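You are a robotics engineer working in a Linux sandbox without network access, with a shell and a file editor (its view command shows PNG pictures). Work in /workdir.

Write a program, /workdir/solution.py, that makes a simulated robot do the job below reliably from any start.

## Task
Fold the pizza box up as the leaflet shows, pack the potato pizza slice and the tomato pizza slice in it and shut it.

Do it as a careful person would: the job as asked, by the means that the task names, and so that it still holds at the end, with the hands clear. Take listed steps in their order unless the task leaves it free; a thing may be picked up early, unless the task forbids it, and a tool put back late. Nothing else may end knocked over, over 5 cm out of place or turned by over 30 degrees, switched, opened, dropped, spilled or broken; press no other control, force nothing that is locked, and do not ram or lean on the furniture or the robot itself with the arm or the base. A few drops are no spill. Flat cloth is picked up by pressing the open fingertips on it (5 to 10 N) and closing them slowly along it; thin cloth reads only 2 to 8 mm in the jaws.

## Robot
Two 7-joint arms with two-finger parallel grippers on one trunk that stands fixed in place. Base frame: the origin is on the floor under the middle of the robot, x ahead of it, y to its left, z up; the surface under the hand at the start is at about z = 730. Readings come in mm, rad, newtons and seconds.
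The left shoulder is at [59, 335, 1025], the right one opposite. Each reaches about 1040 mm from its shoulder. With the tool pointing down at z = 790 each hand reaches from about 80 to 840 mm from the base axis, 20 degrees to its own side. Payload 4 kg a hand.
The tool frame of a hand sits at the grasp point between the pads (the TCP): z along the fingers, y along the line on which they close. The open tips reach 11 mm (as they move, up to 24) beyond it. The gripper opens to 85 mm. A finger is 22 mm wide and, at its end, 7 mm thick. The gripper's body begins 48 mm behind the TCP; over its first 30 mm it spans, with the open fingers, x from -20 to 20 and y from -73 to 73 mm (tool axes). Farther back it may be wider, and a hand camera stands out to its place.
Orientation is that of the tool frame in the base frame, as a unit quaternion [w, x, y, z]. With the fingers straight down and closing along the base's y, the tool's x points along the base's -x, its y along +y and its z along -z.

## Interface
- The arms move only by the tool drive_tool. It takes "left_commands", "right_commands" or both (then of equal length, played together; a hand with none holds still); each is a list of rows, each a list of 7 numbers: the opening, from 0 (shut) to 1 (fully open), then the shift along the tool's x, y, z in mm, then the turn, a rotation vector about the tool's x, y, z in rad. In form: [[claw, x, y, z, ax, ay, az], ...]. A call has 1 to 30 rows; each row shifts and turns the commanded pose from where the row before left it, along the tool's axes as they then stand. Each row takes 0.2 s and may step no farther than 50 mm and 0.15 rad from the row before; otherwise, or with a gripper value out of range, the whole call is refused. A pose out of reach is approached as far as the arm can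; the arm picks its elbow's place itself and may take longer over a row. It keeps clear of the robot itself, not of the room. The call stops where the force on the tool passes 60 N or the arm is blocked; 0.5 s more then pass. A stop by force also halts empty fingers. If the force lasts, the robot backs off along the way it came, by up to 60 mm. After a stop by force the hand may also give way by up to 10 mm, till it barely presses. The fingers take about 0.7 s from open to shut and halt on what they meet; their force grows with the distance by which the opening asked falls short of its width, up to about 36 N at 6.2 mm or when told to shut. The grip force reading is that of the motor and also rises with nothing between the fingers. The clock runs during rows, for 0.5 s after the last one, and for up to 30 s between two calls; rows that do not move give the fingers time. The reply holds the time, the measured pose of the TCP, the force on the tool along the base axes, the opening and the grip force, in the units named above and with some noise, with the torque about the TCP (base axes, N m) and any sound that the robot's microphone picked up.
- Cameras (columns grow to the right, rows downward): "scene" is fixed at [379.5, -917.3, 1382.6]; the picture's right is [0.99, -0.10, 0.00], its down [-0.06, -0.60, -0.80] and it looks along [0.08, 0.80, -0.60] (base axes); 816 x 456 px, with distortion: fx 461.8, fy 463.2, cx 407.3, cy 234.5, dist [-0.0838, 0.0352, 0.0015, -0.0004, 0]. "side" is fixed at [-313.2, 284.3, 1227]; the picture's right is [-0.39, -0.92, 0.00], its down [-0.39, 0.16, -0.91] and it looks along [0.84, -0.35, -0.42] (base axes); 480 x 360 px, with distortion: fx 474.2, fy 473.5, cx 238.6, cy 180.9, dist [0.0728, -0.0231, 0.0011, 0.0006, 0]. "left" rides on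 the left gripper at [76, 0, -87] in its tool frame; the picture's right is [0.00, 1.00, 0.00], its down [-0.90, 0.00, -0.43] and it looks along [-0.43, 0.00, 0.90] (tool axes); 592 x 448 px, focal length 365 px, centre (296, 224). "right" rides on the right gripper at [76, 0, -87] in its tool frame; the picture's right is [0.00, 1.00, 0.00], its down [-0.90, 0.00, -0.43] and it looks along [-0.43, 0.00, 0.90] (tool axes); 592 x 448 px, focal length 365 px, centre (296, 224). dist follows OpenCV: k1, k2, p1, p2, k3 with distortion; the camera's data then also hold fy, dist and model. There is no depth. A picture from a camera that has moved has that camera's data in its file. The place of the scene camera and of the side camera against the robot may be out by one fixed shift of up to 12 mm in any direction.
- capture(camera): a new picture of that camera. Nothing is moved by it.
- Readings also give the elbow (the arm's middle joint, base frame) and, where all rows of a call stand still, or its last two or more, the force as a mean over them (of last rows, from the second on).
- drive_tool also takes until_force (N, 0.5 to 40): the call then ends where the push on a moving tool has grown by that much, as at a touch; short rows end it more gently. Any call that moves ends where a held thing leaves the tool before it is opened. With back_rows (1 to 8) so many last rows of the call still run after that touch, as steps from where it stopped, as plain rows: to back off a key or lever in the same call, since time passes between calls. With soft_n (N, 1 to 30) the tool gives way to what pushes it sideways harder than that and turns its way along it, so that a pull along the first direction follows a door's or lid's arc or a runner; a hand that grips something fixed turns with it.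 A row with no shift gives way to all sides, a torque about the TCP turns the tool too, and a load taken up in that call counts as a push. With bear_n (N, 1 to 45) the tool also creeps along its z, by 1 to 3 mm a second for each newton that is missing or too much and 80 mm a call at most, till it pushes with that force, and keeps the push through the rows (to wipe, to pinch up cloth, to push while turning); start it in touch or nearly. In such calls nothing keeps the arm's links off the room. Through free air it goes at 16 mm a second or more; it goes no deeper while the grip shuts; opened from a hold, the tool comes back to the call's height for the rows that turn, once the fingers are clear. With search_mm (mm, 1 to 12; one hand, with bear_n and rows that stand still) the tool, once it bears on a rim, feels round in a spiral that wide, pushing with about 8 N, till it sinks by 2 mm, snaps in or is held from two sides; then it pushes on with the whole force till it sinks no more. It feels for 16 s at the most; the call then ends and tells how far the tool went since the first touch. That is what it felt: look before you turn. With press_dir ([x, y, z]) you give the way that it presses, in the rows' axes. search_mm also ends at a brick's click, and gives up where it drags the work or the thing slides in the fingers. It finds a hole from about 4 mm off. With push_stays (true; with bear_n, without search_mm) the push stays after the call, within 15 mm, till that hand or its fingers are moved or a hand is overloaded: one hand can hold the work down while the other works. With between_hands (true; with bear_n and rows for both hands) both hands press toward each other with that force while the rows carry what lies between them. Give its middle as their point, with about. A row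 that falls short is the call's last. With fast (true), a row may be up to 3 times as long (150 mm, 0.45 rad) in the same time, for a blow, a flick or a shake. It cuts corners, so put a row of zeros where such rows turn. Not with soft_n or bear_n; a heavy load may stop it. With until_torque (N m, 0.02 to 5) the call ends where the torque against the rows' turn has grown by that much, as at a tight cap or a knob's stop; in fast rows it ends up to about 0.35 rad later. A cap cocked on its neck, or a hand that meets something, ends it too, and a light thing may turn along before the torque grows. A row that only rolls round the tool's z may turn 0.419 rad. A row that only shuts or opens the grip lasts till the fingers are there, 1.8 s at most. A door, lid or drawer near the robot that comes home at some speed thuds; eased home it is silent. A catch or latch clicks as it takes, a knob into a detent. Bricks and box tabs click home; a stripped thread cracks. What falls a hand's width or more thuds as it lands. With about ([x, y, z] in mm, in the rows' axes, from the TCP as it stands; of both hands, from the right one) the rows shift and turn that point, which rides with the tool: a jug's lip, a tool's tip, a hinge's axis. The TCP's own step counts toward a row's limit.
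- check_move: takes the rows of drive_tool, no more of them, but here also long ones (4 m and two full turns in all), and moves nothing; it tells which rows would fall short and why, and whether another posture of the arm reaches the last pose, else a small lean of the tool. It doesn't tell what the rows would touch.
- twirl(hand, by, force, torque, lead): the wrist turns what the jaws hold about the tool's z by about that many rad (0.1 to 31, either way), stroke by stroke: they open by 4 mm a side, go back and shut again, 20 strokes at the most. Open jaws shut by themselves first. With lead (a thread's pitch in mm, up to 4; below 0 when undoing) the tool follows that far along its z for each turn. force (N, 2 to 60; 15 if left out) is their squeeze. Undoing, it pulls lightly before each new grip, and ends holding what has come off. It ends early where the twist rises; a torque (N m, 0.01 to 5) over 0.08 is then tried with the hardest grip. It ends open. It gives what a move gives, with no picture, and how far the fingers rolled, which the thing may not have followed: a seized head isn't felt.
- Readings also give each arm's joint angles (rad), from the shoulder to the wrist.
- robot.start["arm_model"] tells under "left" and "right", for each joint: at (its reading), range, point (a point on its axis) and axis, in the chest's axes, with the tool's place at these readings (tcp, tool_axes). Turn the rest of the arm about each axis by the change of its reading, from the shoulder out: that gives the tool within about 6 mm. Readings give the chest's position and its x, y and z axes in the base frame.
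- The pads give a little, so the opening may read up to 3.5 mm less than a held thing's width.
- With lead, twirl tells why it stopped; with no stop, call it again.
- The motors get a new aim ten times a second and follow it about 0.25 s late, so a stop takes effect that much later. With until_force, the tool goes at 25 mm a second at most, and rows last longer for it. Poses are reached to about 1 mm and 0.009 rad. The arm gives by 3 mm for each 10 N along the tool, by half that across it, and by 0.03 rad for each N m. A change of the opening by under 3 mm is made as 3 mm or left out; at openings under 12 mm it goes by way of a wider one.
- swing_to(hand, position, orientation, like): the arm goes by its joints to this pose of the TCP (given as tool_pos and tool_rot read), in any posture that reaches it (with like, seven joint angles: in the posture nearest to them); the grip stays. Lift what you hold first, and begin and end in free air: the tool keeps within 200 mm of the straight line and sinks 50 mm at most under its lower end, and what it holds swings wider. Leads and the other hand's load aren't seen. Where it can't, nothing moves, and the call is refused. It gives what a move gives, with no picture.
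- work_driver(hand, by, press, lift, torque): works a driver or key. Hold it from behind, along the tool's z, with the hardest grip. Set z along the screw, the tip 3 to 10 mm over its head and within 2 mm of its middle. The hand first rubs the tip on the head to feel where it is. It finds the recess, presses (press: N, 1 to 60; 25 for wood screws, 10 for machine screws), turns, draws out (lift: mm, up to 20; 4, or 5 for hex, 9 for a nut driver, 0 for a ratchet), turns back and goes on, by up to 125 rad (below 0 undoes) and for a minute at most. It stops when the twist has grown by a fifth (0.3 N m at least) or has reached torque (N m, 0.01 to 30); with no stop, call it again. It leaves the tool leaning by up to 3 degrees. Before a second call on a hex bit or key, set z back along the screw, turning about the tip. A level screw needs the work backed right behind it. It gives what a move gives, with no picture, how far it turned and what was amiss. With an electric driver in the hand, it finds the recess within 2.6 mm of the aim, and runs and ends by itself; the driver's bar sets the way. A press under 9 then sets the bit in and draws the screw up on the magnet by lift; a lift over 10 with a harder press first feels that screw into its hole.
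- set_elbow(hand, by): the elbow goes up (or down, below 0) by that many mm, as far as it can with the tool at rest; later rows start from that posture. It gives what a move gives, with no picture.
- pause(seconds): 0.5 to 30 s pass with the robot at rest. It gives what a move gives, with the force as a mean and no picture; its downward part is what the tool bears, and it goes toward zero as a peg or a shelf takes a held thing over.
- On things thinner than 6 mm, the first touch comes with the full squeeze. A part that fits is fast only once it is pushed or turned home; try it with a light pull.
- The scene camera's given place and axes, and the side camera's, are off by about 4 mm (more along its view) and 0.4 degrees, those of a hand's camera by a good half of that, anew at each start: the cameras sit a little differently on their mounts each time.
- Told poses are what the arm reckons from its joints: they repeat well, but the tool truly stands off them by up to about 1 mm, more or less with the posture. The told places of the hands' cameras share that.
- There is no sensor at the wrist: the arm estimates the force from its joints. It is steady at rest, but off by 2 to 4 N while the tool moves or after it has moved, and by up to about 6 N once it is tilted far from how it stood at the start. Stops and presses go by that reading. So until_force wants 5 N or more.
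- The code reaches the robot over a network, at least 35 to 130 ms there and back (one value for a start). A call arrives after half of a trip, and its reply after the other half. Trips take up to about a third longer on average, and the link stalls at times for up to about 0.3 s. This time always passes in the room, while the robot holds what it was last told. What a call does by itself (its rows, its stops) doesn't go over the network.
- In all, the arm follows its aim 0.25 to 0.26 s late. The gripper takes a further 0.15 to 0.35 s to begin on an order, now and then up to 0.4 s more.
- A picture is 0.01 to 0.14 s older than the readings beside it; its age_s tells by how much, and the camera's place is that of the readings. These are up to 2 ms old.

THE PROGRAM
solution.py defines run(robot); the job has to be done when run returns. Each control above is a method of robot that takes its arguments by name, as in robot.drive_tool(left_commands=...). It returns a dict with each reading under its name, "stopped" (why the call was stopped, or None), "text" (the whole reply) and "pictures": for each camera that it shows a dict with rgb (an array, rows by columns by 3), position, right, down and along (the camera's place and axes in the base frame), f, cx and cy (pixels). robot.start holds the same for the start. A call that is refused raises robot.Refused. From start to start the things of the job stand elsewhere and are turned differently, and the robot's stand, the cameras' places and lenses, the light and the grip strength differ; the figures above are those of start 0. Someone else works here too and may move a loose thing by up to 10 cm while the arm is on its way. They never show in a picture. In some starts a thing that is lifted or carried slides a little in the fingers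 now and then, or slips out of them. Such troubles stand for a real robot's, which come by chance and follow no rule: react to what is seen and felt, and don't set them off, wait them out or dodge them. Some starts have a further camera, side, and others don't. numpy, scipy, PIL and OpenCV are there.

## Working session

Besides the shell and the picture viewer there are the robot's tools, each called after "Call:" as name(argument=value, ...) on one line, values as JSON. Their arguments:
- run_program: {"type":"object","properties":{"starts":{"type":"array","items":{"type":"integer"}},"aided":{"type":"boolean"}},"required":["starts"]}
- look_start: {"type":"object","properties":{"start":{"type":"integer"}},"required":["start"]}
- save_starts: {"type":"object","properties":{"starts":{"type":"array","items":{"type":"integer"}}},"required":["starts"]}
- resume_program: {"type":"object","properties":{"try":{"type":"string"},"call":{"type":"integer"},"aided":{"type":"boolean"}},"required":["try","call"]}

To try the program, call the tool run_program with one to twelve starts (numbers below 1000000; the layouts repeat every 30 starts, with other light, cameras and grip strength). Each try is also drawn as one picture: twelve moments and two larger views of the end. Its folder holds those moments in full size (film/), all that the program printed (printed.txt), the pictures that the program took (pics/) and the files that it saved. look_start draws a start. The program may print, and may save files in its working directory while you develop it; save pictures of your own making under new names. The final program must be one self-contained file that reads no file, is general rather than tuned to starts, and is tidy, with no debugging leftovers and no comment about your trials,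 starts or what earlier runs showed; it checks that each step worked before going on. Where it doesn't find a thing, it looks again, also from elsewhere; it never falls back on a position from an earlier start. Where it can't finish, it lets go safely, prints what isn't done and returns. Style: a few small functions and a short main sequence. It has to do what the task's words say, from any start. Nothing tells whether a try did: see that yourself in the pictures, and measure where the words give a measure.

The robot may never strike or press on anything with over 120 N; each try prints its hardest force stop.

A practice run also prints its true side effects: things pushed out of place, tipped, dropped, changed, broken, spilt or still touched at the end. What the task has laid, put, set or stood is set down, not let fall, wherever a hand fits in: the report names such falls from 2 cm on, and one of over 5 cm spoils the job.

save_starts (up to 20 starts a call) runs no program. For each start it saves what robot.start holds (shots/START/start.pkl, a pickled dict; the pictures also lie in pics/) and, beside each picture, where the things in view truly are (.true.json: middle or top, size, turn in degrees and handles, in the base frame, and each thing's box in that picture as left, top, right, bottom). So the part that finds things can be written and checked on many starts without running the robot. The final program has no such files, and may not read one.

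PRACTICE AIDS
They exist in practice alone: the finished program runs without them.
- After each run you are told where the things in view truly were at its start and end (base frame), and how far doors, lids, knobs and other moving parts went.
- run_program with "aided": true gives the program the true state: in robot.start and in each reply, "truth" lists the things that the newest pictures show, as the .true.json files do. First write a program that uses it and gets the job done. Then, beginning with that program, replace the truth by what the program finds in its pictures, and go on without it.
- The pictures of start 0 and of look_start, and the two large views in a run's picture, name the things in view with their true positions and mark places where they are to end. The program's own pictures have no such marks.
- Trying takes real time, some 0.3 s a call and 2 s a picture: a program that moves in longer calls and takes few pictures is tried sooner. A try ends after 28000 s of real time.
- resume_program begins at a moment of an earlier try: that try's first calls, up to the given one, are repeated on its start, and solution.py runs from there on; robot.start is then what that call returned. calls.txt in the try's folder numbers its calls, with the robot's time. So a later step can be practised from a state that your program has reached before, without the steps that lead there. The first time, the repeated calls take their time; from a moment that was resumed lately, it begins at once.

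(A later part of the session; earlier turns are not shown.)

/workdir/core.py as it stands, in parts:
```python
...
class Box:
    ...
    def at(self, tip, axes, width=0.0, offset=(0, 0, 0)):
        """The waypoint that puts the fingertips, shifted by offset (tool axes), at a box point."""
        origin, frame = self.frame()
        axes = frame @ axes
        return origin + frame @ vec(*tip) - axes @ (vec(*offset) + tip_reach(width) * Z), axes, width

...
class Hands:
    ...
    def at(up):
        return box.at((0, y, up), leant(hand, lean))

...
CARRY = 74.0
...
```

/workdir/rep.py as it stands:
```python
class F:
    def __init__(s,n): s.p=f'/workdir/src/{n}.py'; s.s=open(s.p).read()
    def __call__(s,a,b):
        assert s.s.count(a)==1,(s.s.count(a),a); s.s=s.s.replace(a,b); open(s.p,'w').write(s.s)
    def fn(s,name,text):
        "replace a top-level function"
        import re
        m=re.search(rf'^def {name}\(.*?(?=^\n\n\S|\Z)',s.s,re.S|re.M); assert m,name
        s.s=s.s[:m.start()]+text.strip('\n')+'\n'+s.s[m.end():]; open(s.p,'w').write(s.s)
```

```bash
cd /workdir && cat src/d_steps.py
```

```text
# ---------------------------------------------------------------- folding

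def anchor(hands, box, hand, y, lean=30, force=26, slant=(0, 0, 0)):
    """Hold the floor down with one hand's shut fingers, leant away from the other hand.

    A slant to the press sets the arm against the push that is to come.
    """
    def at(up):
        return box.at((0, y, up), leant(hand, lean))

    hands.travel({hand: [at(90), at(13)]})
    hands.move({hand: [at(2)]}, 5)
    hands.press(hand, force, box.frame()[1] @ slant)


def edge_finger(box, hinge, outward, azimuth):
    """Waypoints for the side of the shut fingers, by its distance out from a hinge and its height."""
    axes = upright(azimuth)
    return lambda out, up: box.at(vec(*hinge, 0) + out * outward + up * Z, axes, 0, -11 * outward @ axes)


def pry(hands, hand, finger, length, force, angles):
    """Press the fingers on a flat panel's edge with this force and lift the edge by friction."""
    outward = finger(1, 0)[0] - finger(0, 0)[0]
    idle = hands.force(hand)
    preload = 0.6 * force
    hands.move({hand: [finger(length + 8, -1.5)] * 3 + [finger(length - preload, -1.5)]}, 4.5)
    hands.move({hand: [finger(length - preload, 2.5)]}, 2.5)
    preload += np.clip(GIVE * (force - (hands.force(hand) - idle) @ outward), -2, 0.25 * force)
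    hands.move({hand: [finger(*((length - preload * min(1, 1.5 - angle / 60)) * cs(angle) + (0, 1)))
                       for angle in angles]}, 12)


def lift_wall(hands, hand, finger, length):
    """Give a short flat panel a first bend, so that its edge stays off the table."""
    hands.travel({hand: [finger(length + 10, 80), finger(length + 10, 4)]})
    pry(hands, hand, finger, length, {L: 22, R: 17}[hand], (3, 3, *range(6, 43, 3), 47, 52, 57))
    hands.travel({hand: [finger(length - 4, 28), finger(length + 14, 22)]}, 15)


def push_over(hands, hand, finger, length, top):
    """Push a bent panel over with a finger; it springs back to a good half of top."""
    def arc(angles, radius, drop):
        return [finger(*(radius * cs(angle) - (0, drop))) for angle in angles]

    hands.travel({hand: [finger(length + 14, 22)]})
    hands.move({hand: [finger(length + 12, 1), finger(length + 1, 1)]
                + arc((16, 24, 32, 42, 55), length - 5, 5)
                + arc((70, 85, 100, 115, 130, 142) + (top,) * 4, length - 10, 2)}, 15)
    hands.travel({hand: arc((130, 100, 75), length - 6, 0)
                  + [finger(30, 45), finger(30, 100)]}, 25)


def raise_side(hands, box, sx):
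    """Pry a side up in line with the anchoring hand, then push it over beside that hand."""
    hand = L if sx > 0 else R
    azimuths = (180,) if hand == L else (180, 270, 0)
    in_line, beside = (edge_finger(box, (sx * 86.5, y * END[hand]), sx * X, azimuths[-1])
                       for y in (-25, 25))
    anchor(hands, box, OTHER[hand], -25 * END[hand], 35, 35, (0.4 * sx, -0.5 * END[hand], 0))
    hands.travel({hand: [box.at((sx * 140, 25 * END[hand], 150), upright(azimuth))
                         for azimuth in azimuths]})
    if box["side", sx] < 9:
        lift_wall(hands, hand, in_line, 50)
    push_over(hands, hand, beside, 50, 148)


def fold_ears(hands, box, hand):
    """Sweep ears round with a finger, then squeeze each against its side to set the crease."""
    sy = END[hand]
    anchor(hands, box, OTHER[hand], -30 * sy)
    for sx in (sx for sx in (1, -1) if box["ear", sx, sy] < 55):
        def at(out, along, width=0, up=23):
            return box.at((sx * (86.5 + out), sy * (88.3 + along), up),
                          upright(90 * sy, 10 * sy, -sx * max(out, 0) / 4), width)

        hands.travel({hand: [at(40, 38, 0, 85), at(40, 38)]})
        hands.move({hand: [at(10, 40), at(-8, 38), at(-22, 30), at(-20, 24, 25), at(-10, 18, 50),
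                           at(-7, 12, 60), at(-7, -28, 60), at(-7, -28, 60)]
                    + [at(-7, -28, 16)] * 10}, 12)
        hands.travel({hand: [at(-7, -28, 60)] * 4 + [at(-7, -5, 60, 35), at(-7, 10, 60, 80)]}, 20)


def crease_inner_wall(hands, box):
    """Bend the inner wall up, which gives the fingers a hold on the front wall."""
    def on_top(up, along=0):
        return box.at((0, -146 + along, up), leant(R, 42), 0, (11, 0, 0))

    finger = edge_finger(box, (0, -148), -Y, 270)
    hands.travel({L: [finger(90, 170)]})
    if box["inner"] < 9:
        hands.travel({R: [on_top(110, 40), on_top(70), on_top(8)]})
        hands.move({R: [on_top(-1)]}, 4.5)
        hands.press(R, 36, box.frame()[1] @ (0, -0.2, 0))
        lift_wall(hands, L, finger, 47.8)
        hands.travel({R: [on_top(20, 10), on_top(90, 40)]})
    anchor(hands, box, R, 35)
    push_over(hands, L, finger, 47.8, 153)


def front_finger(box, point, width, lean):
    """The left hand's outer fingertip at a point given outward and up from the front crease."""
    return box.at((0, -91.5 - point[0], point[1]), upright(0, -lean), width, (0, width / 2, 0))


def behind_front(angle, radius=43):
    return vec(0, CARD / 2) + radius * cs(angle) + CARD / 2 * cs(angle - 90)


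def raise_front_wall(hands, box):
    """Wedge a finger under the front wall and bring the wall upright between the open jaws."""
    def at(point, width, lean):
        return front_finger(box, point, width, lean)

    hands.travel({L: [box.at((0, -170, 170), upright(azimuth)) for azimuth in (180, 90)]
                  + [at((95, 110), 60, 10), at((95, 35), 60, 35)]})
    anchor(hands, box, R, 35)
    if box["front"] < 15:
        hands.travel({L: [at((80, 20), 60, 40), at((66, 6), 60, 40)]}, 25)
        hands.move({L: [at(54 * cs(6), 60, 40)]}, 5)
        hands.move({L: [at(54 * cs(angle), 61, 40) for angle in (12, 18, 25, 32, 40, 50, 60, 68)]
                    + [at(56 * cs(angle), 65, 40) for angle in (50, 35)]}, 15)
    hands.move({L: [at((68, 25), 70, 40), at((56, 12), 70, 40)]
                + [at(behind_front(angle), width, lean) for angle, width, lean in (
                    (20, 70, 42), (32, 70, 46), (45, 68, 50), (55, 66, 52), (68, 65, 53),
                    (82, 65, 53), (84, 42, 53), (84, 42, 53), (84, 42, 53), (84, 42, 53))]}, 15)


def roll_inner_wall(hands, box):
    """Roll the inner wall down over the ears, while the right hand holds the sides upright."""
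    def jaws(front, outer_radius, inner, inner_radius):
        outer = behind_front(front + 4, outer_radius)
        gap = outer - (behind_front(inner, inner_radius) + 56.5 * cs(front))
        return front_finger(box, outer, np.hypot(*gap), np.degrees(np.arctan2(-gap[1], gap[0])))

    def on_ears(width, up):
        return box.at((0, 90, up), leant(R), width)

    hands.move({L: [jaws(80, 43, 160, 37)] + [jaws(80, 43, 176, 37)] * 3}, 15)
    hands.move({R: [box.at((0, 36, 12), leant(R, 30))]}, 4)
    hands.travel({R: [box.at((0, 45, 70), leant(R, 20))] + [on_ears(85, 80)] * 3 + [on_ears(85, 68)]})
    hands.move({R: [on_ears(*stage) for stage in (
        (85, 60), (82, 56), (76, 52), (70, 48), (66, 44), (66, 38), (66, 32))]})
    hands.move({L: [jaws(80, 43, angle, 37) for angle in (180, 180, 192, 192)]
                + [jaws(82, 40, 202, 36)] * 2 + [jaws(82, 37, 214, 35)] * 2
                + [front_finger(box, point, width, 0) for point, width in (
                    ((5, 32), 26), ((4, 28), 20), ((2, 24), 12), ((2, 24), 12))]}, 15)
    hands.check_arrived(L, "the inner wall is caught")


def seat_tabs(hands, box):
    """Squeeze the double wall together and press on its top until the tabs click home."""
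    def astride(inward, up, width, lean=15):
        return box.at((0, -91.5 + inward, up), upright(0, 0, lean), width)

    def on_top(up, along=-87):
        return box.at((-50, along, up), upright(90, 10, -30))

    hands.heard = ""
    hands.move({L: [astride(6, 30, 20, 0)] * 3 + [astride(8, 22, 20, 5), astride(8, 14, 20)]}, 5)
    hands.move({L: [astride(4, 14, 0)] * 7 + [astride(4, 14, 18)] * 4 + [astride(4, 9, 18)] * 2
                + [astride(3.5, 9, 0)] * 7})
    hands.travel({R: [box.at((0, 90, 80), leant(R), 66), on_top(90, 20), on_top(85), on_top(68)]}, 25)
    for up, width in ((54, 0), (46, 0), (39, 0), (39, 8), *((37, 0), (37, 8)) * 3,
                      (52, 0), (52, 9), (44, 9), (36, 9), *((36, 0), (36, 7)) * 2):
        if "click" not in hands.heard:
            hands.move({L: [astride(3.5, 9, width)] * 6, R: [on_top(up)]}, 2)
    hands.move({L: [astride(3.5, 9, 70)] * 6})
    hands.travel({R: [on_top(90), box.at((-20, 60, 150), leant(R, 10))]}, 20)
    hands.travel({L: [astride(3.5, 100, 70, 5)]})


def on_lid(back, lid, along, off=0.0):
    """A point along the lid from its crease and off its inner face, as (y, z) of the box."""
    return (vec(91.5, CARD / 2) + 50.5 * cs(back) + along * cs(back + lid)
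            + off * cs(back + lid + 90))


def raise_back_wall(hands, box):
    """Pry the lid up, take it by its flap and swing the back wall up against the ears."""
    def under(point, width):
        return box.at((0, 142 + point[0], point[1]), upright(180, 50), width, (0, width / 2, 0))

    def swung(angle, width=0, radius=238):
        return box.at((0, *(vec(91.5, CARD / 2) + radius * cs(angle))),
                      upright(180, np.clip(84 - angle, -16, 45)), width, (0, width / 2, 0))

    finger = edge_finger(box, (0, 142), Y, 90)
    hands.travel({R: [finger(225, 200)]})
    anchor(hands, box, L, 25, 33)
    if box["back"] + box["lid"] < 7:
        hands.travel({R: [finger(225, 4)]})
        pry(hands, R, finger, 215, 7.5, (0.5, 1, 2, 4, *range(7, 46, 3)))
        hands.travel({R: [finger(*(213 * cs(35))), finger(*(222 * cs(25))), finger(240, 90)]}, 25)
    hands.travel({R: [box.at((0, 380, 130), upright(135, 25), 85), under((250, 60), 85),
                      under((225, 10), 85)]}, 25)
    hands.move({R: [under((195, 10), 85)] + [under(193 * cs(angle), 85) for angle in (10, 18, 26, 32)]
                + [under(193 * cs(32), width) for width in (70, 56, 42, 28, 14) + (0,) * 6]}, 25)
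    if hands.width(R) > 1:
        hands.move({R: [swung(angle) for angle in (30, *range(40, 101, 10), 106) + (110,) * 12]}, 20)
        hands.move({R: [swung(100), swung(98, 40), swung(95, 80)]
                    + [swung(angle, 80) for angle in (95, 85, 75, 65, 55)]}, 30)
    hands.travel({R: [swung(55, 80, 310)]}, 30)


def fold_wing(hands, box, sx):
    """Pinch a wing from the lid's free end, twist it far over and let the crease settle."""
    along, normal = (vec(0, *cs(box["back"] + box["lid"] + angle)) for angle in (0, 90))
    crease = vec(sx * 82, *on_lid(box["back"], box["lid"], 134))
    start = box["wing", sx]

    def at(angle, width, away=0):
        radial = cs(angle) @ [sx * X, normal]
        wrist = cs(22) @ [along, radial]
        return box.at(crease + 31 * radial + away * wrist, pointing(-wrist, radial), width)

    hands.travel({R: [box.at((0, 250, 330), upright(azimuth), 70) for azimuth in (180, 270)]
                  + [at(75, 70, 90), at(max(start, 30), 70, 48), at(start, 70, 38)]})
    anchor(hands, box, L, 40, 33, 24)
    hands.move({R: [at(start, 70)] + [at(start, 0)] * 7}, 25)
    hands.move({R: [at(angle, 0) for angle in np.linspace(start, 148, 21)]})
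    hands.wait(10)
    hands.move({R: [at(angle, 0) for angle in np.linspace(148, 88, 9)] + [at(88, 30)] * 4})
    hands.travel({R: [at(88, 30, 110)]})


def fold_flap(hands, box):
    """Pinch the flap and twist it over, the lid giving way so that the wrist stays in reach."""
    def at(angle, width, radius=14, give=0.0):
        back, lid = box["back"] - 18 * give, box["lid"] - 6 * give
        point = on_lid(back, lid, 173) + radius * cs(back + lid + angle)
        return box.at((0, *point), upright(180, 90 - back - lid - angle), width)

    start = box["flap"]
    hands.travel({R: [box.at((0, 260, 330), upright(135), 70), at(start, 70, 80)]})
    anchor(hands, box, L, 0, 33, 18)
    hands.move({R: [at(start, 70)] + [at(start, 0)] * 7}, 25)
    hands.move({R: [at(start + (110 - start) * part, 0, give=part) for part in np.linspace(0, 1, 13)]
                + [at(110, 0, give=1)] * 10})
    hands.move({R: [at(angle, 0, give=0.3) for angle in (95, 80, 60)] + [at(60, 40, give=0.3)] * 4})
    hands.travel({R: [at(60, 40, 100, 0.3)]})


def pusher(box, point, lean, width=0):
    """The right hand's front fingertip at a point (y, z) of the box."""
    return box.at((0, *point), upright(180, lean), width, (0, -max(width / 2, 6.5), 0))


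def straddle(box, lid):
    """The right hand with one finger on the lid and the other behind the back wall."""
    point = on_lid(90, lid, 60, -CARD / 2)
    gap = vec(93.5, 29) - point
    return pusher(box, point, np.degrees(np.arctan2(-gap[1], gap[0])), np.hypot(*gap))


def rake(box, *point):
    """The inner edge of the left hand's parted fingertips at a point (y, z) of the box."""
    return box.at((0, *point), leant(L, 25), 40, (-11, 0, 0))


def lower_lid(hands, box):
    """Push the lid forward with the right hand while the left keeps the box from sliding."""
    push = partial(pusher, box)
    start = box["back"], box["lid"], 160
    hands.travel({L: [rake(box, -105, 110), rake(box, -105, 42)],
                  R: [box.at((0, 310, 300), upright(135)), push((320, 190), 25),
                      push(on_lid(*start, -30), 35)]})
    hands.move({L: [rake(box, -93.5, 42)], R: [push(on_lid(*start, -8), 35)]}, 15)
    stages = (45, 20, 160), (60, 24, 150), (75, 28, 130), (85, 35, 100), (88, 48, 75), (90, 60, 60)
    hands.move({R: [push(on_lid(*stage, -CARD / 2), 35) for stage in stages]}, 10)
    hands.check_arrived(R, "the lid is caught")
    point = on_lid(*stages[-1], -CARD / 2)
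    hands.move({R: [push(point, 25, width) for width in (0, 20, 40, 60, 80)]
                + [push(point, 35, 80), push(point, 44, 80), straddle(box, 60)]})
    hands.move({R: [straddle(box, 66)]}, 5)


def tuck_flap(hands, box):
    """The left hand steers the flap in behind the front wall as the right brings the lid down."""
    def lid_angle():
        (position, axes), width = hands.pose(R), hands.width(R)
        origin, frame = box.frame()
        _, y, z = (position + axes @ (0, -width / 2, tip_reach(width)) - origin) @ frame
        return np.degrees(np.arctan2(91.5 - y, z - 53.1))

    def on_flap(lid, flap):
        heading = 90 + lid + flap
        return rake(box, *(on_lid(90, lid, 173) + 24 * cs(heading) + CARD / 2 * cs(heading - 90)))

    hands.travel({L: [rake(box, -128, 45), rake(box, -128, 145)]})
    hands.move({L: [on_flap(lid_angle(), flap) for flap in np.linspace(box["flap"] - 15, 108, 6)]}, 8)
    for aim in range(69, 97, 3):
        if lid_angle() < 82:
            hands.move({L: [on_flap(min(lid_angle() + 3, 79), 108)], R: [straddle(box, aim)]}, 15)
    hands.travel({L: [rake(box, -125, 64), rake(box, -125, 115)]}, 15)


def shut_lid(hands, box):
    """Bring the lid down with its flap inside, unless it is so already, and press it home."""
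    if box["lid"] < 68:
        lower_lid(hands, box)
        tuck_flap(hands, box)
    hands.travel({L: [rake(box, -55, 125), rake(box, -55, 80)]})
    hands.move({L: [rake(box, -55, 55)]}, 3)
    if box["lid"] < 68:
        hands.travel({R: [pusher(box, (32, 75), 25, 80), pusher(box, (50, 150), 25, 80)]}, 15)
    hands.travel({L: [rake(box, -55, 66), rake(box, -55, 130)]}, 12)
```

```bash
cd /workdir && python3 - <<'P'
from rep import F
f=F('e_slices')
f("""SNUG = 46.0  # an opening that holds a slice and leaves no dent
""","""LOOSE = 57.0  # an opening just wider than a slice
SNUG = 47.5  # an opening that holds a slice and leaves no dent
""")
f("for width in SNUG + 7, SNUG + 3.5, SNUG:","for width in LOOSE, SNUG:")
f("[(position, axes, 57)] * 3 + [at(CARRY, 57), at(130, 57)]","[(position, axes, LOOSE)] * 3 + [at(CARRY, LOOSE), at(130, LOOSE)]")
P
grep -h "== hold" runs/069*/log.txt | awk '{print $3,$4,$5,$7}' | sort | uniq -c | sort -k3 | head -70; grep -h "pick:" runs/069*/log.txt | grep -o "w5[0-9.]* g[0-9.]*" | sort -k2 | uniq | tail -8
```

```text
      1 True 0.50 g2.2 0
      1 True 0.54 g1.8 0
      1 True 0.55 g2.8 0
      1 True 0.56 g1.0 0
      1 True 0.56 g1.5 0
      1 True 0.56 g1.8 0
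      1 True 0.56 g2.7 0
      1 True 0.57 g0.5 0
      1 True 0.58 g2.3 0
      1 True 0.58 g2.9 10
      1 True 0.59 g1.4 0
      1 True 0.59 g2.0 0
      1 True 0.59 g2.7 0
      1 True 0.59 g3.2 0
      1 True 0.60 g2.0 0
      1 True 0.60 g2.1 0
      1 True 0.60 g2.2 0
      1 True 0.61 g2.0 0
      1 True 0.61 g2.1 2
      1 True 0.61 g3.0 0
      1 True 0.62 g1.5 0
      1 True 0.62 g2.1 0
      1 True 0.63 g1.7 0
      1 True 0.63 g1.7 2
      1 True 0.63 g2.3 2
      1 True 0.63 g3.0 0
      1 True 0.64 g2.8 2
      1 True 0.64 g3.1 0
      1 True 0.65 g1.6 2
      1 True 0.65 g3.2 0
      1 True 0.66 g2.1 0
      1 True 0.66 g2.4 8
      1 True 0.67 g1.1 0
      1 True 0.68 g3.5 0
      1 True 0.69 g1.5 0
      1 True 0.69 g2.7 0
      1 True 0.69 g3.9 0
      1 True 0.70 g2.4 0
      1 True 0.70 g2.9 0
      2 True 0.71 g1.9 0
      1 True 0.71 g2.3 0
      1 True 0.71 g2.5 2
      1 True 0.72 g1.2 2
      1 True 0.72 g1.8 0
      1 True 0.72 g2.0 0
      1 True 0.72 g2.5 0
      1 True 0.73 g2.7 0
      1 True 0.74 g0.7 0
      1 True 0.74 g2.6 0
      1 True 0.74 g3.3 2
      1 True 0.74 g3.5 0
      1 True 0.75 g0.8 2
      1 True 0.75 g1.9 0
      1 True 0.76 g1.0 2
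      1 True 0.76 g1.2 0
      1 True 0.77 g2.4 0
      1 True 0.77 g3.6 2
      1 True 0.78 g1.1 0
      1 True 0.78 g2.3 0
      1 True 0.78 g2.5 0
      1 True 0.78 g3.1 0
      1 True 0.79 g0.5 0
      1 True 0.79 g1.2 0
      1 True 0.79 g1.5 0
      1 True 0.79 g2.5 0
      1 True 0.79 g2.7 0
      1 True 0.79 g4.0 0
      1 True 0.81 g1.8 0
      1 True 0.82 g2.6 0
      1 True 0.82 g3.3 0
w53.3 g0.3
w52.9 g0.4
w50.2 g0.8
w50.4 g0.8
w52.9 g0.8
w53.0 g0.8
w50.0 g0.9
w50.1 g1.6
```

```bash
cd /workdir && ./build
```

```text
1313 core.py
```

Call:
run_program(starts=[100,101,102,103,104,105,106,107,108,109,110,111], aided=false)

```text
start 100: the program ran to its end; ended at 608 s after 280 calls; force stops 0; side effects: none; picture: runs/076_start100/film.png
truly, at the start (base frame, mm): pizza box middle [380.0, -301.0, 731.0], turned 164.0 degrees; potato pizza slice middle [487.0, 15.0, 754.0], turned 141.0 degrees; pizza box inside top [380.0, -302.0, 733.0], turned 164.0 degrees; tomato pizza slice middle [419.0, 74.0, 754.0], turned 136.0 degrees; pizza box left back ear middle [456.0, -443.0, 731.0], turned to 0.0 degrees (shut 90.0, open 0.0); pizza box left side middle [488.0, -331.0, 731.0], turned to 0.0 degrees (shut 90.0, open 0.0); small serving board middle [453.0, 45.0, 736.0], turned 139.0 degrees; pizza box back wall middle [349.0, -413.0, 731.0], turned to -0.0 degrees (shut 90.0, open 0.0); pizza box left lid wing middle [415.0, -551.0, 731.0], turned to 0.0 degrees (shut 90.0, open 0.0); pizza box leaflet middle [702.0, -332.0, 863.0], turned -104.0 degrees; pizza box lid middle [318.0, -520.0, 731.0], turned to 0.0 degrees (shut 90.0, open 0.0); pizza box left front ear middle [520.0, -218.0, 731.0], turned to -0.0 degrees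 (shut 90.0, open 0.0); pizza box right back ear middle [241.0, -382.0, 731.0], turned to 0.0 degrees (shut 90.0, open 0.0); pizza box front wall middle [412.0, -188.0, 731.0], turned to -0.0 degrees (shut 90.0, open 0.0); pizza box right side middle [273.0, -270.0, 731.0], turned to 0.0 degrees (shut 90.0, open 0.0); pizza box right lid wing middle [219.0, -496.0, 731.0], turned to 0.0 degrees (shut 90.0, open 0.0)
truly, at the end (base frame, mm): pizza box middle [388.0, -300.0, 731.0], turned 176.0 degrees; potato pizza slice middle [353.0, -304.0, 745.0], turned 175.0 degrees; pizza box inside top [388.0, -302.0, 733.0], turned 176.0 degrees; tomato pizza slice middle [423.0, -306.0, 745.0], turned 175.0 degrees; pizza box wall top middle [395.0, -212.0, 782.0], turned to 86.9 degrees (shut 90.0, open 0.0); pizza box front wall middle [395.0, -209.0, 757.0], turned to 89.4 degrees (shut 90.0, open 0.0); pizza box inner wall middle [394.0, -216.0, 757.0], turned to 92.4 degrees (shut 90.0, open 0.0); pizza box lid flap middle [394.0, -220.0, 754.0], turned to 85.0 degrees (shut 90.0, open 0.0); pizza box left front ear middle [452.0, -216.0, 757.0], turned to 89.6 degrees (shut 90.0, open 0.0); pizza box right front ear middle [337.0, -208.0, 757.0], turned to 89.6 degrees (shut 90.0, open 0.0); pizza box lid middle [387.0, -307.0, 778.0], turned to 94.6 degrees (shut 90.0, open 0.0); pizza box left lid wing middle [470.0, -311.0, 759.0], turned to 87.9 degrees (shut 90.0, open 0.0); pizza box left side middle [474.0, -307.0, 757.0], turned to 89.6 degrees (shut 90.0, open 0.0); pizza box right lid wing middle [305.0, -298.0, 759.0], turned to 87.9 degrees (shut 90.0, open 0.0); pizza box right side middle [301.0, -294.0, 757.0], turned to 89.6 degrees (shut 90.0,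 open 0.0); pizza box back wall middle [381.0, -393.0, 757.0], turned to 87.6 degrees (shut 90.0, open 0.0)
truly, parts that move: pizza box left back ear turns from 90 (shut) to 0 (open) degrees: 0 at the start, -16.7 to 162.4 on the way, 89.5 at the end; pizza box left side turns from 90 (shut) to 0 (open) degrees: 0 at the start, 0 to 142.6 on the way, 89.6 at the end; pizza box back wall turns from 90 (shut) to 0 (open) degrees: -0 at the start, -1.1 to 90.5 on the way, 87.6 at the end; pizza box left lid wing turns from 90 (shut) to 0 (open) degrees: 0 at the start, 0 to 146.2 on the way, 87.9 at the end; pizza box lid turns from 90 (shut) to 0 (open) degrees: 0 at the start, -0.2 to 94.6 on the way, 94.6 at the end; pizza box left front ear turns from 90 (shut) to 0 (open) degrees: -0 at the start, -16.7 to 162.5 on the way, 89.6 at the end; pizza box right back ear turns from 90 (shut) to 0 (open) degrees: 0 at the start, -17.3 to 161.4 on the way, 89.5 at the end; pizza box front wall turns from 90 (shut) to 0 (open) degrees: -0 at the start, -0.3 to 90.6 on the way, 89.4 at the end

start 101: the program ran to its end; ended at 628 s after 287 calls; force stops 0; side effects: none; picture: runs/076_start101/film.png
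truly, at the start (base frame, mm): pizza box middle [505.0, 9.0, 731.0], turned 139.0 degrees; potato pizza slice middle [655.0, 275.0, 754.0], turned 163.0 degrees; pizza box inside top [504.0, 8.0, 733.0], turned 139.0 degrees; tomato pizza slice middle [570.0, 303.0, 754.0], turned 158.0 degrees; pizza box left back ear middle [513.0, -152.0, 731.0], turned to 0.0 degrees (shut 90.0, open 0.0); pizza box left side middle [589.0, -64.0, 731.0], turned to -0.0 degrees (shut 90.0, open 0.0); pizza box back wall middle [428.0, -79.0, 731.0], turned to -0.0 degrees (shut 90.0, open 0.0); pizza box left lid wing middle [430.0, -232.0, 731.0], turned to 0.0 degrees (shut 90.0, open 0.0); pizza box left front ear middle [666.0, 25.0, 731.0], turned to -0.0 degrees (shut 90.0, open 0.0); pizza box lid middle [355.0, -163.0, 731.0], turned to 0.0 degrees (shut 90.0, open 0.0); pizza box front wall middle [582.0, 97.0, 731.0], turned to -0.0 degrees (shut 90.0, open 0.0); pizza box right back ear middle [345.0, -5.0, 731.0], turned to 0.0 degrees (shut 90.0, open 0.0); pizza box right side middle [421.0, 83.0, 731.0], turned to 0.0 degrees (shut 90.0, open 0.0); pizza box wall top middle [600.0, 119.0, 731.0], turned to -0.0 degrees (shut 90.0, open 0.0); small serving board middle [613.0, 289.0, 736.0], turned 161.0 degrees; pizza box right lid wing middle [276.0, -99.0, 731.0], turned to 0.0 degrees (shut 90.0, open 0.0)
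truly, at the end (base frame, mm): pizza box middle [439.0, -170.0, 731.0], turned 178.0 degrees; potato pizza slice middle [404.0, -170.0, 745.0], turned 178.0 degrees; pizza box inside top [439.0, -172.0, 733.0], turned 178.0 degrees; tomato pizza slice middle [474.0, -175.0, 745.0], turned 178.0 degrees; pizza box wall top middle [442.0, -82.0, 782.0], turned to 81.4 degrees (shut 90.0, open 0.0); pizza box inner wall middle [442.0, -85.0, 758.0], turned to 97.7 degrees (shut 90.0, open 0.0); pizza box front wall middle [442.0, -78.0, 757.0], turned to 89.5 degrees (shut 90.0, open 0.0); pizza box lid flap middle [442.0, -90.0, 754.0], turned to 85.4 degrees (shut 90.0, open 0.0); pizza box left front ear middle [499.0, -84.0, 757.0], turned to 89.6 degrees (shut 90.0, open 0.0); pizza box right front ear middle [385.0, -80.0, 757.0], turned to 89.6 degrees (shut 90.0, open 0.0); pizza box lid middle [439.0, -177.0, 778.0], turned to 94.4 degrees (shut 90.0, open 0.0); pizza box left lid wing middle [521.0, -177.0, 759.0], turned to 87.9 degrees (shut 90.0, open 0.0); pizza box right lid wing middle [356.0, -171.0, 759.0], turned to 87.9 degrees (shut 90.0, open 0.0); pizza box left side middle [525.0, -173.0, 757.0], turned to 89.6 degrees (shut 90.0, open 0.0); pizza box right side middle [352.0, -167.0, 757.0], turned to 89.6 degrees (shut 90.0, open 0.0); pizza box back wall middle [435.0, -263.0, 757.0], turned to 87.8 degrees (shut 90.0, open 0.0)
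truly, parts that move: pizza box left back ear turns from 90 (shut) to 0 (open) degrees: 0 at the start, -14.8 to 162.8 on the way, 89.4 at the end; pizza box left side turns from 90 (shut) to 0 (open) degrees: -0 at the start, -0 to 142 on the way, 89.6 at the end; pizza box back wall turns from 90 (shut) to 0 (open) degrees: -0 at the start, -1.9 to 90.5 on the way, 87.8 at the end; pizza box left lid wing turns from 90 (shut) to 0 (open) degrees: 0 at the start, -0.5 to 146.3 on the way, 87.9 at the end; pizza box left front ear turns from 90 (shut) to 0 (open) degrees: -0 at the start, -14.9 to 159.5 on the way, 89.6 at the end; pizza box lid turns from 90 (shut) to 0 (open) degrees: 0 at the start, -0.8 to 94.4 on the way, 94.4 at the end; pizza box front wall turns from 90 (shut) to 0 (open) degrees: -0 at the start, -0.3 to 90.7 on the way, 89.5 at the end; pizza box right back ear turns from 90 (shut) to 0 (open) degrees: 0 at the start, -17.2 to 160.8 on the way, 89.4 at the end

start 102: the program ran to its end; ended at 576 s after 262 calls; force stops 0; side effects: none; picture: runs/076_start102/film.png
truly, at the start (base frame, mm): pizza box middle [425.0, -170.0, 731.0], turned 174.0 degrees; potato pizza slice middle [445.0, 90.0, 754.0], turned 99.0 degrees; pizza box inside top [425.0, -172.0, 733.0], turned 174.0 degrees; tomato pizza slice middle [433.0, 179.0, 754.0], turned 94.0 degrees; small serving board middle [439.0, 135.0, 736.0], turned 97.0 degrees; pizza box leaflet middle [696.0, -245.0, 863.0], turned -82.0 degrees; pizza box left back ear middle [525.0, -297.0, 731.0], turned to 0.0 degrees (shut 90.0, open 0.0); pizza box left side middle [536.0, -181.0, 731.0], turned to 0.0 degrees (shut 90.0, open 0.0); pizza box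 back wall middle [414.0, -287.0, 731.0], turned to -0.0 degrees (shut 90.0, open 0.0); pizza box inner wall middle [442.0, 2.0, 731.0], turned to 0.0 degrees (shut 90.0, open 0.0); pizza box left lid wing middle [503.0, -411.0, 731.0], turned to 0.0 degrees (shut 90.0, open 0.0); pizza box lid middle [403.0, -398.0, 731.0], turned to 0.0 degrees (shut 90.0, open 0.0); pizza box left front ear middle [548.0, -65.0, 731.0], turned to -0.0 degrees (shut 90.0, open 0.0); pizza box right back ear middle [303.0, -275.0, 731.0], turned to 0.0 degrees (shut 90.0, open 0.0); pizza box wall top middle [440.0, -26.0, 731.0], turned to -0.0 degrees (shut 90.0, open 0.0); pizza box right side middle [314.0, -159.0, 731.0], turned to 0.0 degrees (shut 90.0, open 0.0)
truly, at the end (base frame, mm): pizza box middle [435.0, -221.0, 731.0], turned 176.0 degrees; potato pizza slice middle [400.0, -226.0, 745.0], turned 176.0 degrees; pizza box inside top [434.0, -223.0, 733.0], turned 176.0 degrees; tomato pizza slice middle [470.0, -227.0, 745.0], turned 176.0 degrees; pizza box wall top middle [440.0, -133.0, 782.0], turned to 88.1 degrees (shut 90.0, open 0.0); pizza box front wall middle [440.0, -130.0, 757.0], turned to 89.5 degrees (shut 90.0, open 0.0); pizza box inner wall middle [440.0, -137.0, 757.0], turned to 91.6 degrees (shut 90.0, open 0.0); pizza box lid flap middle [440.0, -141.0, 755.0], turned to 84.7 degrees (shut 90.0, open 0.0); pizza box left front ear middle [497.0, -137.0, 757.0], turned to 89.6 degrees (shut 90.0, open 0.0); pizza box right front ear middle [383.0, -130.0, 757.0], turned to 89.6 degrees (shut 90.0, open 0.0); pizza box lid middle [434.0, -228.0, 778.0], turned to 94.4 degrees (shut 90.0, open 0.0); pizza box left lid wing middle [517.0, -231.0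, 759.0], turned to 87.9 degrees (shut 90.0, open 0.0); pizza box left side middle [521.0, -227.0, 757.0], turned to 89.6 degrees (shut 90.0, open 0.0); pizza box right lid wing middle [352.0, -221.0, 759.0], turned to 87.9 degrees (shut 90.0, open 0.0); pizza box right side middle [348.0, -216.0, 757.0], turned to 89.6 degrees (shut 90.0, open 0.0); pizza box back wall middle [429.0, -314.0, 757.0], turned to 87.6 degrees (shut 90.0, open 0.0)
truly, parts that move: pizza box left back ear turns from 90 (shut) to 0 (open) degrees: 0 at the start, -16.8 to 161.8 on the way, 89.5 at the end; pizza box left side turns from 90 (shut) to 0 (open) degrees: 0 at the start, 0 to 142.7 on the way, 89.6 at the end; pizza box back wall turns from 90 (shut) to 0 (open) degrees: -0 at the start, -1.2 to 90.5 on the way, 87.6 at the end; pizza box inner wall turns from 90 (shut) to 0 (open) degrees: 0 at the start, 0 to 151.5 on the way, 91.6 at the end; pizza box left lid wing turns from 90 (shut) to 0 (open) degrees: 0 at the start, -0.4 to 146.9 on the way, 87.9 at the end; pizza box lid turns from 90 (shut) to 0 (open) degrees: 0 at the start, -0.1 to 94.4 on the way, 94.4 at the end; pizza box left front ear turns from 90 (shut) to 0 (open) degrees: -0 at the start, -16.8 to 162.7 on the way, 89.6 at the end; pizza box right back ear turns from 90 (shut) to 0 (open) degrees: 0 at the start, -16.6 to 162.9 on the way, 89.5 at the end

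start 103: the program ran to its end; ended at 592 s after 272 calls; force stops 0; side effects: none; picture: runs/076_start103/film.png
truly, at the start (base frame, mm): pizza box middle [381.0, -224.0, 731.0], turned 169.0 degrees; potato pizza slice middle [368.0, 209.0, 754.0], turned 169.0 degrees; pizza box inside top [381.0, -226.0, 733.0], turned 169.0 degrees; tomato pizza slice middle [280.0, 229.0, 754.0], turned 164.0 degrees; pizza box left back ear middle [469.0, -359.0, 731.0], turned to 0.0 degrees (shut 90.0, open 0.0); pizza box left side middle [491.0, -245.0, 731.0], turned to 0.0 degrees (shut 90.0, open 0.0); pizza box left lid wing middle [438.0, -471.0, 731.0], turned to 0.0 degrees (shut 90.0, open 0.0); pizza box back wall middle [359.0, -339.0, 731.0], turned to -0.0 degrees (shut 90.0, open 0.0); pizza box leaflet middle [726.0, -170.0, 863.0], turned -96.0 degrees; pizza box inner wall middle [413.0, -54.0, 731.0], turned to 0.0 degrees (shut 90.0, open 0.0); small serving board middle [324.0, 219.0, 736.0], turned 167.0 degrees; pizza box lid middle [339.0, -448.0, 731.0], turned to 0.0 degrees (shut 90.0, open 0.0); pizza box left front ear middle [512.0, -129.0, 731.0], turned to -0.0 degrees (shut 90.0, open 0.0); pizza box wall top middle [408.0, -81.0, 731.0], turned to -0.0 degrees (shut 90.0, open 0.0); pizza box front wall middle [403.0, -109.0, 731.0], turned to -0.0 degrees (shut 90.0, open 0.0); pizza box right back ear middle [250.0, -318.0, 731.0], turned to 0.0 degrees (shut 90.0, open 0.0)
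truly, at the end (base frame, mm): pizza box middle [437.0, -227.0, 731.0], turned 175.0 degrees; potato pizza slice middle [402.0, -228.0, 745.0], turned 174.0 degrees; pizza box inside top [437.0, -229.0, 733.0], turned 175.0 degrees; tomato pizza slice middle [471.0, -233.0, 745.0], turned 175.0 degrees; pizza box wall top middle [444.0, -139.0, 782.0], turned to 87.2 degrees (shut 90.0, open 0.0); pizza box front wall middle [444.0, -136.0, 757.0], turned to 89.4 degrees (shut 90.0, open 0.0); pizza box inner wall middle [443.0, -143.0, 757.0], turned to 92.1 degrees (shut 90.0, open 0.0); pizza box lid flap middle [443.0, -147.0, 755.0], turned to 85.2 degrees (shut 90.0, open 0.0); pizza box left front ear middle [501.0, -144.0, 757.0], turned to 89.6 degrees (shut 90.0, open 0.0); pizza box right front ear middle [387.0, -134.0, 757.0], turned to 89.6 degrees (shut 90.0, open 0.0); pizza box lid middle [436.0, -234.0, 779.0], turned to 94.3 degrees (shut 90.0, open 0.0); pizza box left lid wing middle [519.0, -238.0, 759.0], turned to 87.9 degrees (shut 90.0, open 0.0); pizza box left side middle [523.0, -234.0, 757.0], turned to 89.6 degrees (shut 90.0, open 0.0); pizza box right lid wing middle [354.0, -225.0, 759.0], turned to 87.9 degrees (shut 90.0, open 0.0); pizza box right side middle [350.0, -220.0, 757.0], turned to 89.6 degrees (shut 90.0, open 0.0); pizza box back wall middle [429.0, -319.0, 757.0], turned to 87.6 degrees (shut 90.0, open 0.0)
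truly, parts that move: pizza box left back ear turns from 90 (shut) to 0 (open) degrees: 0 at the start, -17.2 to 162.1 on the way, 89.5 at the end; pizza box left side turns from 90 (shut) to 0 (open) degrees: 0 at the start, 0 to 142.9 on the way, 89.6 at the end; pizza box left lid wing turns from 90 (shut) to 0 (open) degrees: 0 at the start, -0.1 to 147 on the way, 87.9 at the end; pizza box back wall turns from 90 (shut) to 0 (open) degrees: -0 at the start, -1.5 to 90.5 on the way, 87.6 at the end; pizza box inner wall turns from 90 (shut) to 0 (open) degrees: 0 at the start, 0 to 151.3 on the way, 92.1 at the end; pizza box lid turns from 90 (shut) to 0 (open) degrees: 0 at the start, -0.6 to 94.3 on the way, 94.3 at the end; pizza box left front ear turns from 90 (shut) to 0 (open) degrees: -0 at the start, -17.3 to 163.3 on the way, 89.6 at the end; pizza box wall top turns from 90 (shut) to 0 (open) degrees: -0 at the start, -1.5 to 90.8 on the way, 87.2 at the end

start 104: the program ran to its end; ended at 629 s after 289 calls; force stops 0; side effects: none; picture: runs/076_start104/film.png
truly, at the start (base frame, mm): pizza box middle [449.0, -344.0, 731.0], turned 168.0 degrees; potato pizza slice middle [447.0, 23.0, 754.0], turned 51.0 degrees; pizza box inside top [449.0, -346.0, 733.0], turned 168.0 degrees; tomato pizza slice middle [506.0, 91.0, 754.0], turned 46.0 degrees; small serving board middle [476.0, 57.0, 736.0], turned 49.0 degrees; pizza box left back ear middle [534.0, -481.0, 731.0], turned to 0.0 degrees (shut 90.0, open 0.0); pizza box back wall middle [425.0, -458.0, 731.0], turned to -0.0 degrees (shut 90.0, open 0.0); pizza box left side middle [558.0, -367.0, 731.0], turned to 0.0 degrees (shut 90.0, open 0.0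); pizza box left lid wing middle [500.0, -592.0, 731.0], turned to 0.0 degrees (shut 90.0, open 0.0); pizza box inner wall middle [485.0, -175.0, 731.0], turned to 0.0 degrees (shut 90.0, open 0.0); pizza box leaflet middle [725.0, -362.0, 863.0], turned -101.0 degrees; pizza box lid middle [402.0, -567.0, 731.0], turned to 0.0 degrees (shut 90.0, open 0.0); pizza box wall top middle [479.0, -202.0, 731.0], turned to -0.0 degrees (shut 90.0, open 0.0); pizza box right back ear middle [316.0, -434.0, 731.0], turned to 0.0 degrees (shut 90.0, open 0.0); pizza box right side middle [340.0, -321.0, 731.0], turned to 0.0 degrees (shut 90.0, open 0.0); pizza box right front ear middle [364.0, -206.0, 731.0], turned to -0.0 degrees (shut 90.0, open 0.0)
truly, at the end (base frame, mm): pizza box middle [416.0, -249.0, 731.0], turned 174.0 degrees; potato pizza slice middle [381.0, -250.0, 745.0], turned 174.0 degrees; pizza box inside top [416.0, -250.0, 733.0], turned 174.0 degrees; tomato pizza slice middle [451.0, -255.0, 745.0], turned 175.0 degrees; pizza box wall top middle [425.0, -161.0, 782.0], turned to 87.1 degrees (shut 90.0, open 0.0); pizza box front wall middle [425.0, -157.0, 757.0], turned to 89.4 degrees (shut 90.0, open 0.0); pizza box inner wall middle [424.0, -164.0, 757.0], turned to 92.2 degrees (shut 90.0, open 0.0); pizza box lid flap middle [424.0, -169.0, 755.0], turned to 85.7 degrees (shut 90.0, open 0.0); pizza box left front ear middle [482.0, -166.0, 757.0], turned to 89.6 degrees (shut 90.0, open 0.0); pizza box right front ear middle [367.0, -155.0, 757.0], turned to 89.6 degrees (shut 90.0, open 0.0); pizza box lid middle [415.0, -255.0, 779.0], turned to 94.0 degrees (shut 90.0, open 0.0); pizza box left lid wing middle [498.0, -261.0, 759.0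], turned to 87.9 degrees (shut 90.0, open 0.0); pizza box right lid wing middle [333.0, -245.0, 759.0], turned to 87.9 degrees (shut 90.0, open 0.0); pizza box left side middle [502.0, -257.0, 757.0], turned to 89.5 degrees (shut 90.0, open 0.0); pizza box right side middle [330.0, -240.0, 757.0], turned to 89.5 degrees (shut 90.0, open 0.0); pizza box back wall middle [407.0, -341.0, 757.0], turned to 87.9 degrees (shut 90.0, open 0.0)
truly, parts that move: pizza box left back ear turns from 90 (shut) to 0 (open) degrees: 0 at the start, -17.5 to 162.5 on the way, 89.5 at the end; pizza box back wall turns from 90 (shut) to 0 (open) degrees: -0 at the start, -1 to 90.6 on the way, 87.9 at the end; pizza box left side turns from 90 (shut) to 0 (open) degrees: 0 at the start, 0 to 143 on the way, 89.5 at the end; pizza box left lid wing turns from 90 (shut) to 0 (open) degrees: 0 at the start, -0.1 to 146.2 on the way, 87.9 at the end; pizza box inner wall turns from 90 (shut) to 0 (open) degrees: 0 at the start, 0 to 150.6 on the way, 92.2 at the end; pizza box lid turns from 90 (shut) to 0 (open) degrees: 0 at the start, -0.2 to 94 on the way, 94 at the end; pizza box wall top turns from 90 (shut) to 0 (open) degrees: -0 at the start, -1.6 to 92.2 on the way, 87.1 at the end; pizza box right back ear turns from 90 (shut) to 0 (open) degrees: 0 at the start, -15.8 to 162.9 on the way, 89.5 at the end

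start 105: the program ran to its end; ended at 600 s after 286 calls; force stops 0; side effects: none; picture: runs/076_start105/film.png
truly, at the start (base frame, mm): pizza box middle [394.0, -208.0, 731.0], turned 176.0 degrees; potato pizza slice middle [379.0, 197.0, 754.0], turned -126.0 degrees; pizza box inside top [393.0, -209.0, 733.0], turned 176.0 degrees; tomato pizza slice middle [323.0, 127.0, 754.0], turned -131.0 degrees; pizza box left side middle [505.0, -215.0, 731.0], turned to 0.0 degrees (shut 90.0, open 0.0); pizza box leaflet middle [701.0, -255.0, 863.0], turned -75.0 degrees; pizza box left back ear middle [498.0, -331.0, 731.0], turned to 0.0 degrees (shut 90.0, open 0.0); pizza box back wall middle [386.0, -324.0, 731.0], turned to -0.0 degrees (shut 90.0, open 0.0); pizza box left front ear middle [512.0, -97.0, 731.0], turned to -0.0 degrees (shut 90.0, open 0.0); pizza box inner wall middle [404.0, -35.0, 731.0], turned to 0.0 degrees (shut 90.0, open 0.0); small serving board middle [351.0, 162.0, 736.0], turned -128.0 degrees; pizza box front wall middle [401.0, -91.0, 731.0], turned to -0.0 degrees (shut 90.0, open 0.0); pizza box wall top middle [402.0, -63.0, 731.0], turned to -0.0 degrees (shut 90.0, open 0.0); pizza box left lid wing middle [481.0, -445.0, 731.0], turned to 0.0 degrees (shut 90.0, open 0.0); pizza box right side middle [282.0, -201.0, 731.0], turned to 0.0 degrees (shut 90.0, open 0.0); pizza box lid middle [380.0, -436.0, 731.0], turned to 0.0 degrees (shut 90.0, open 0.0)
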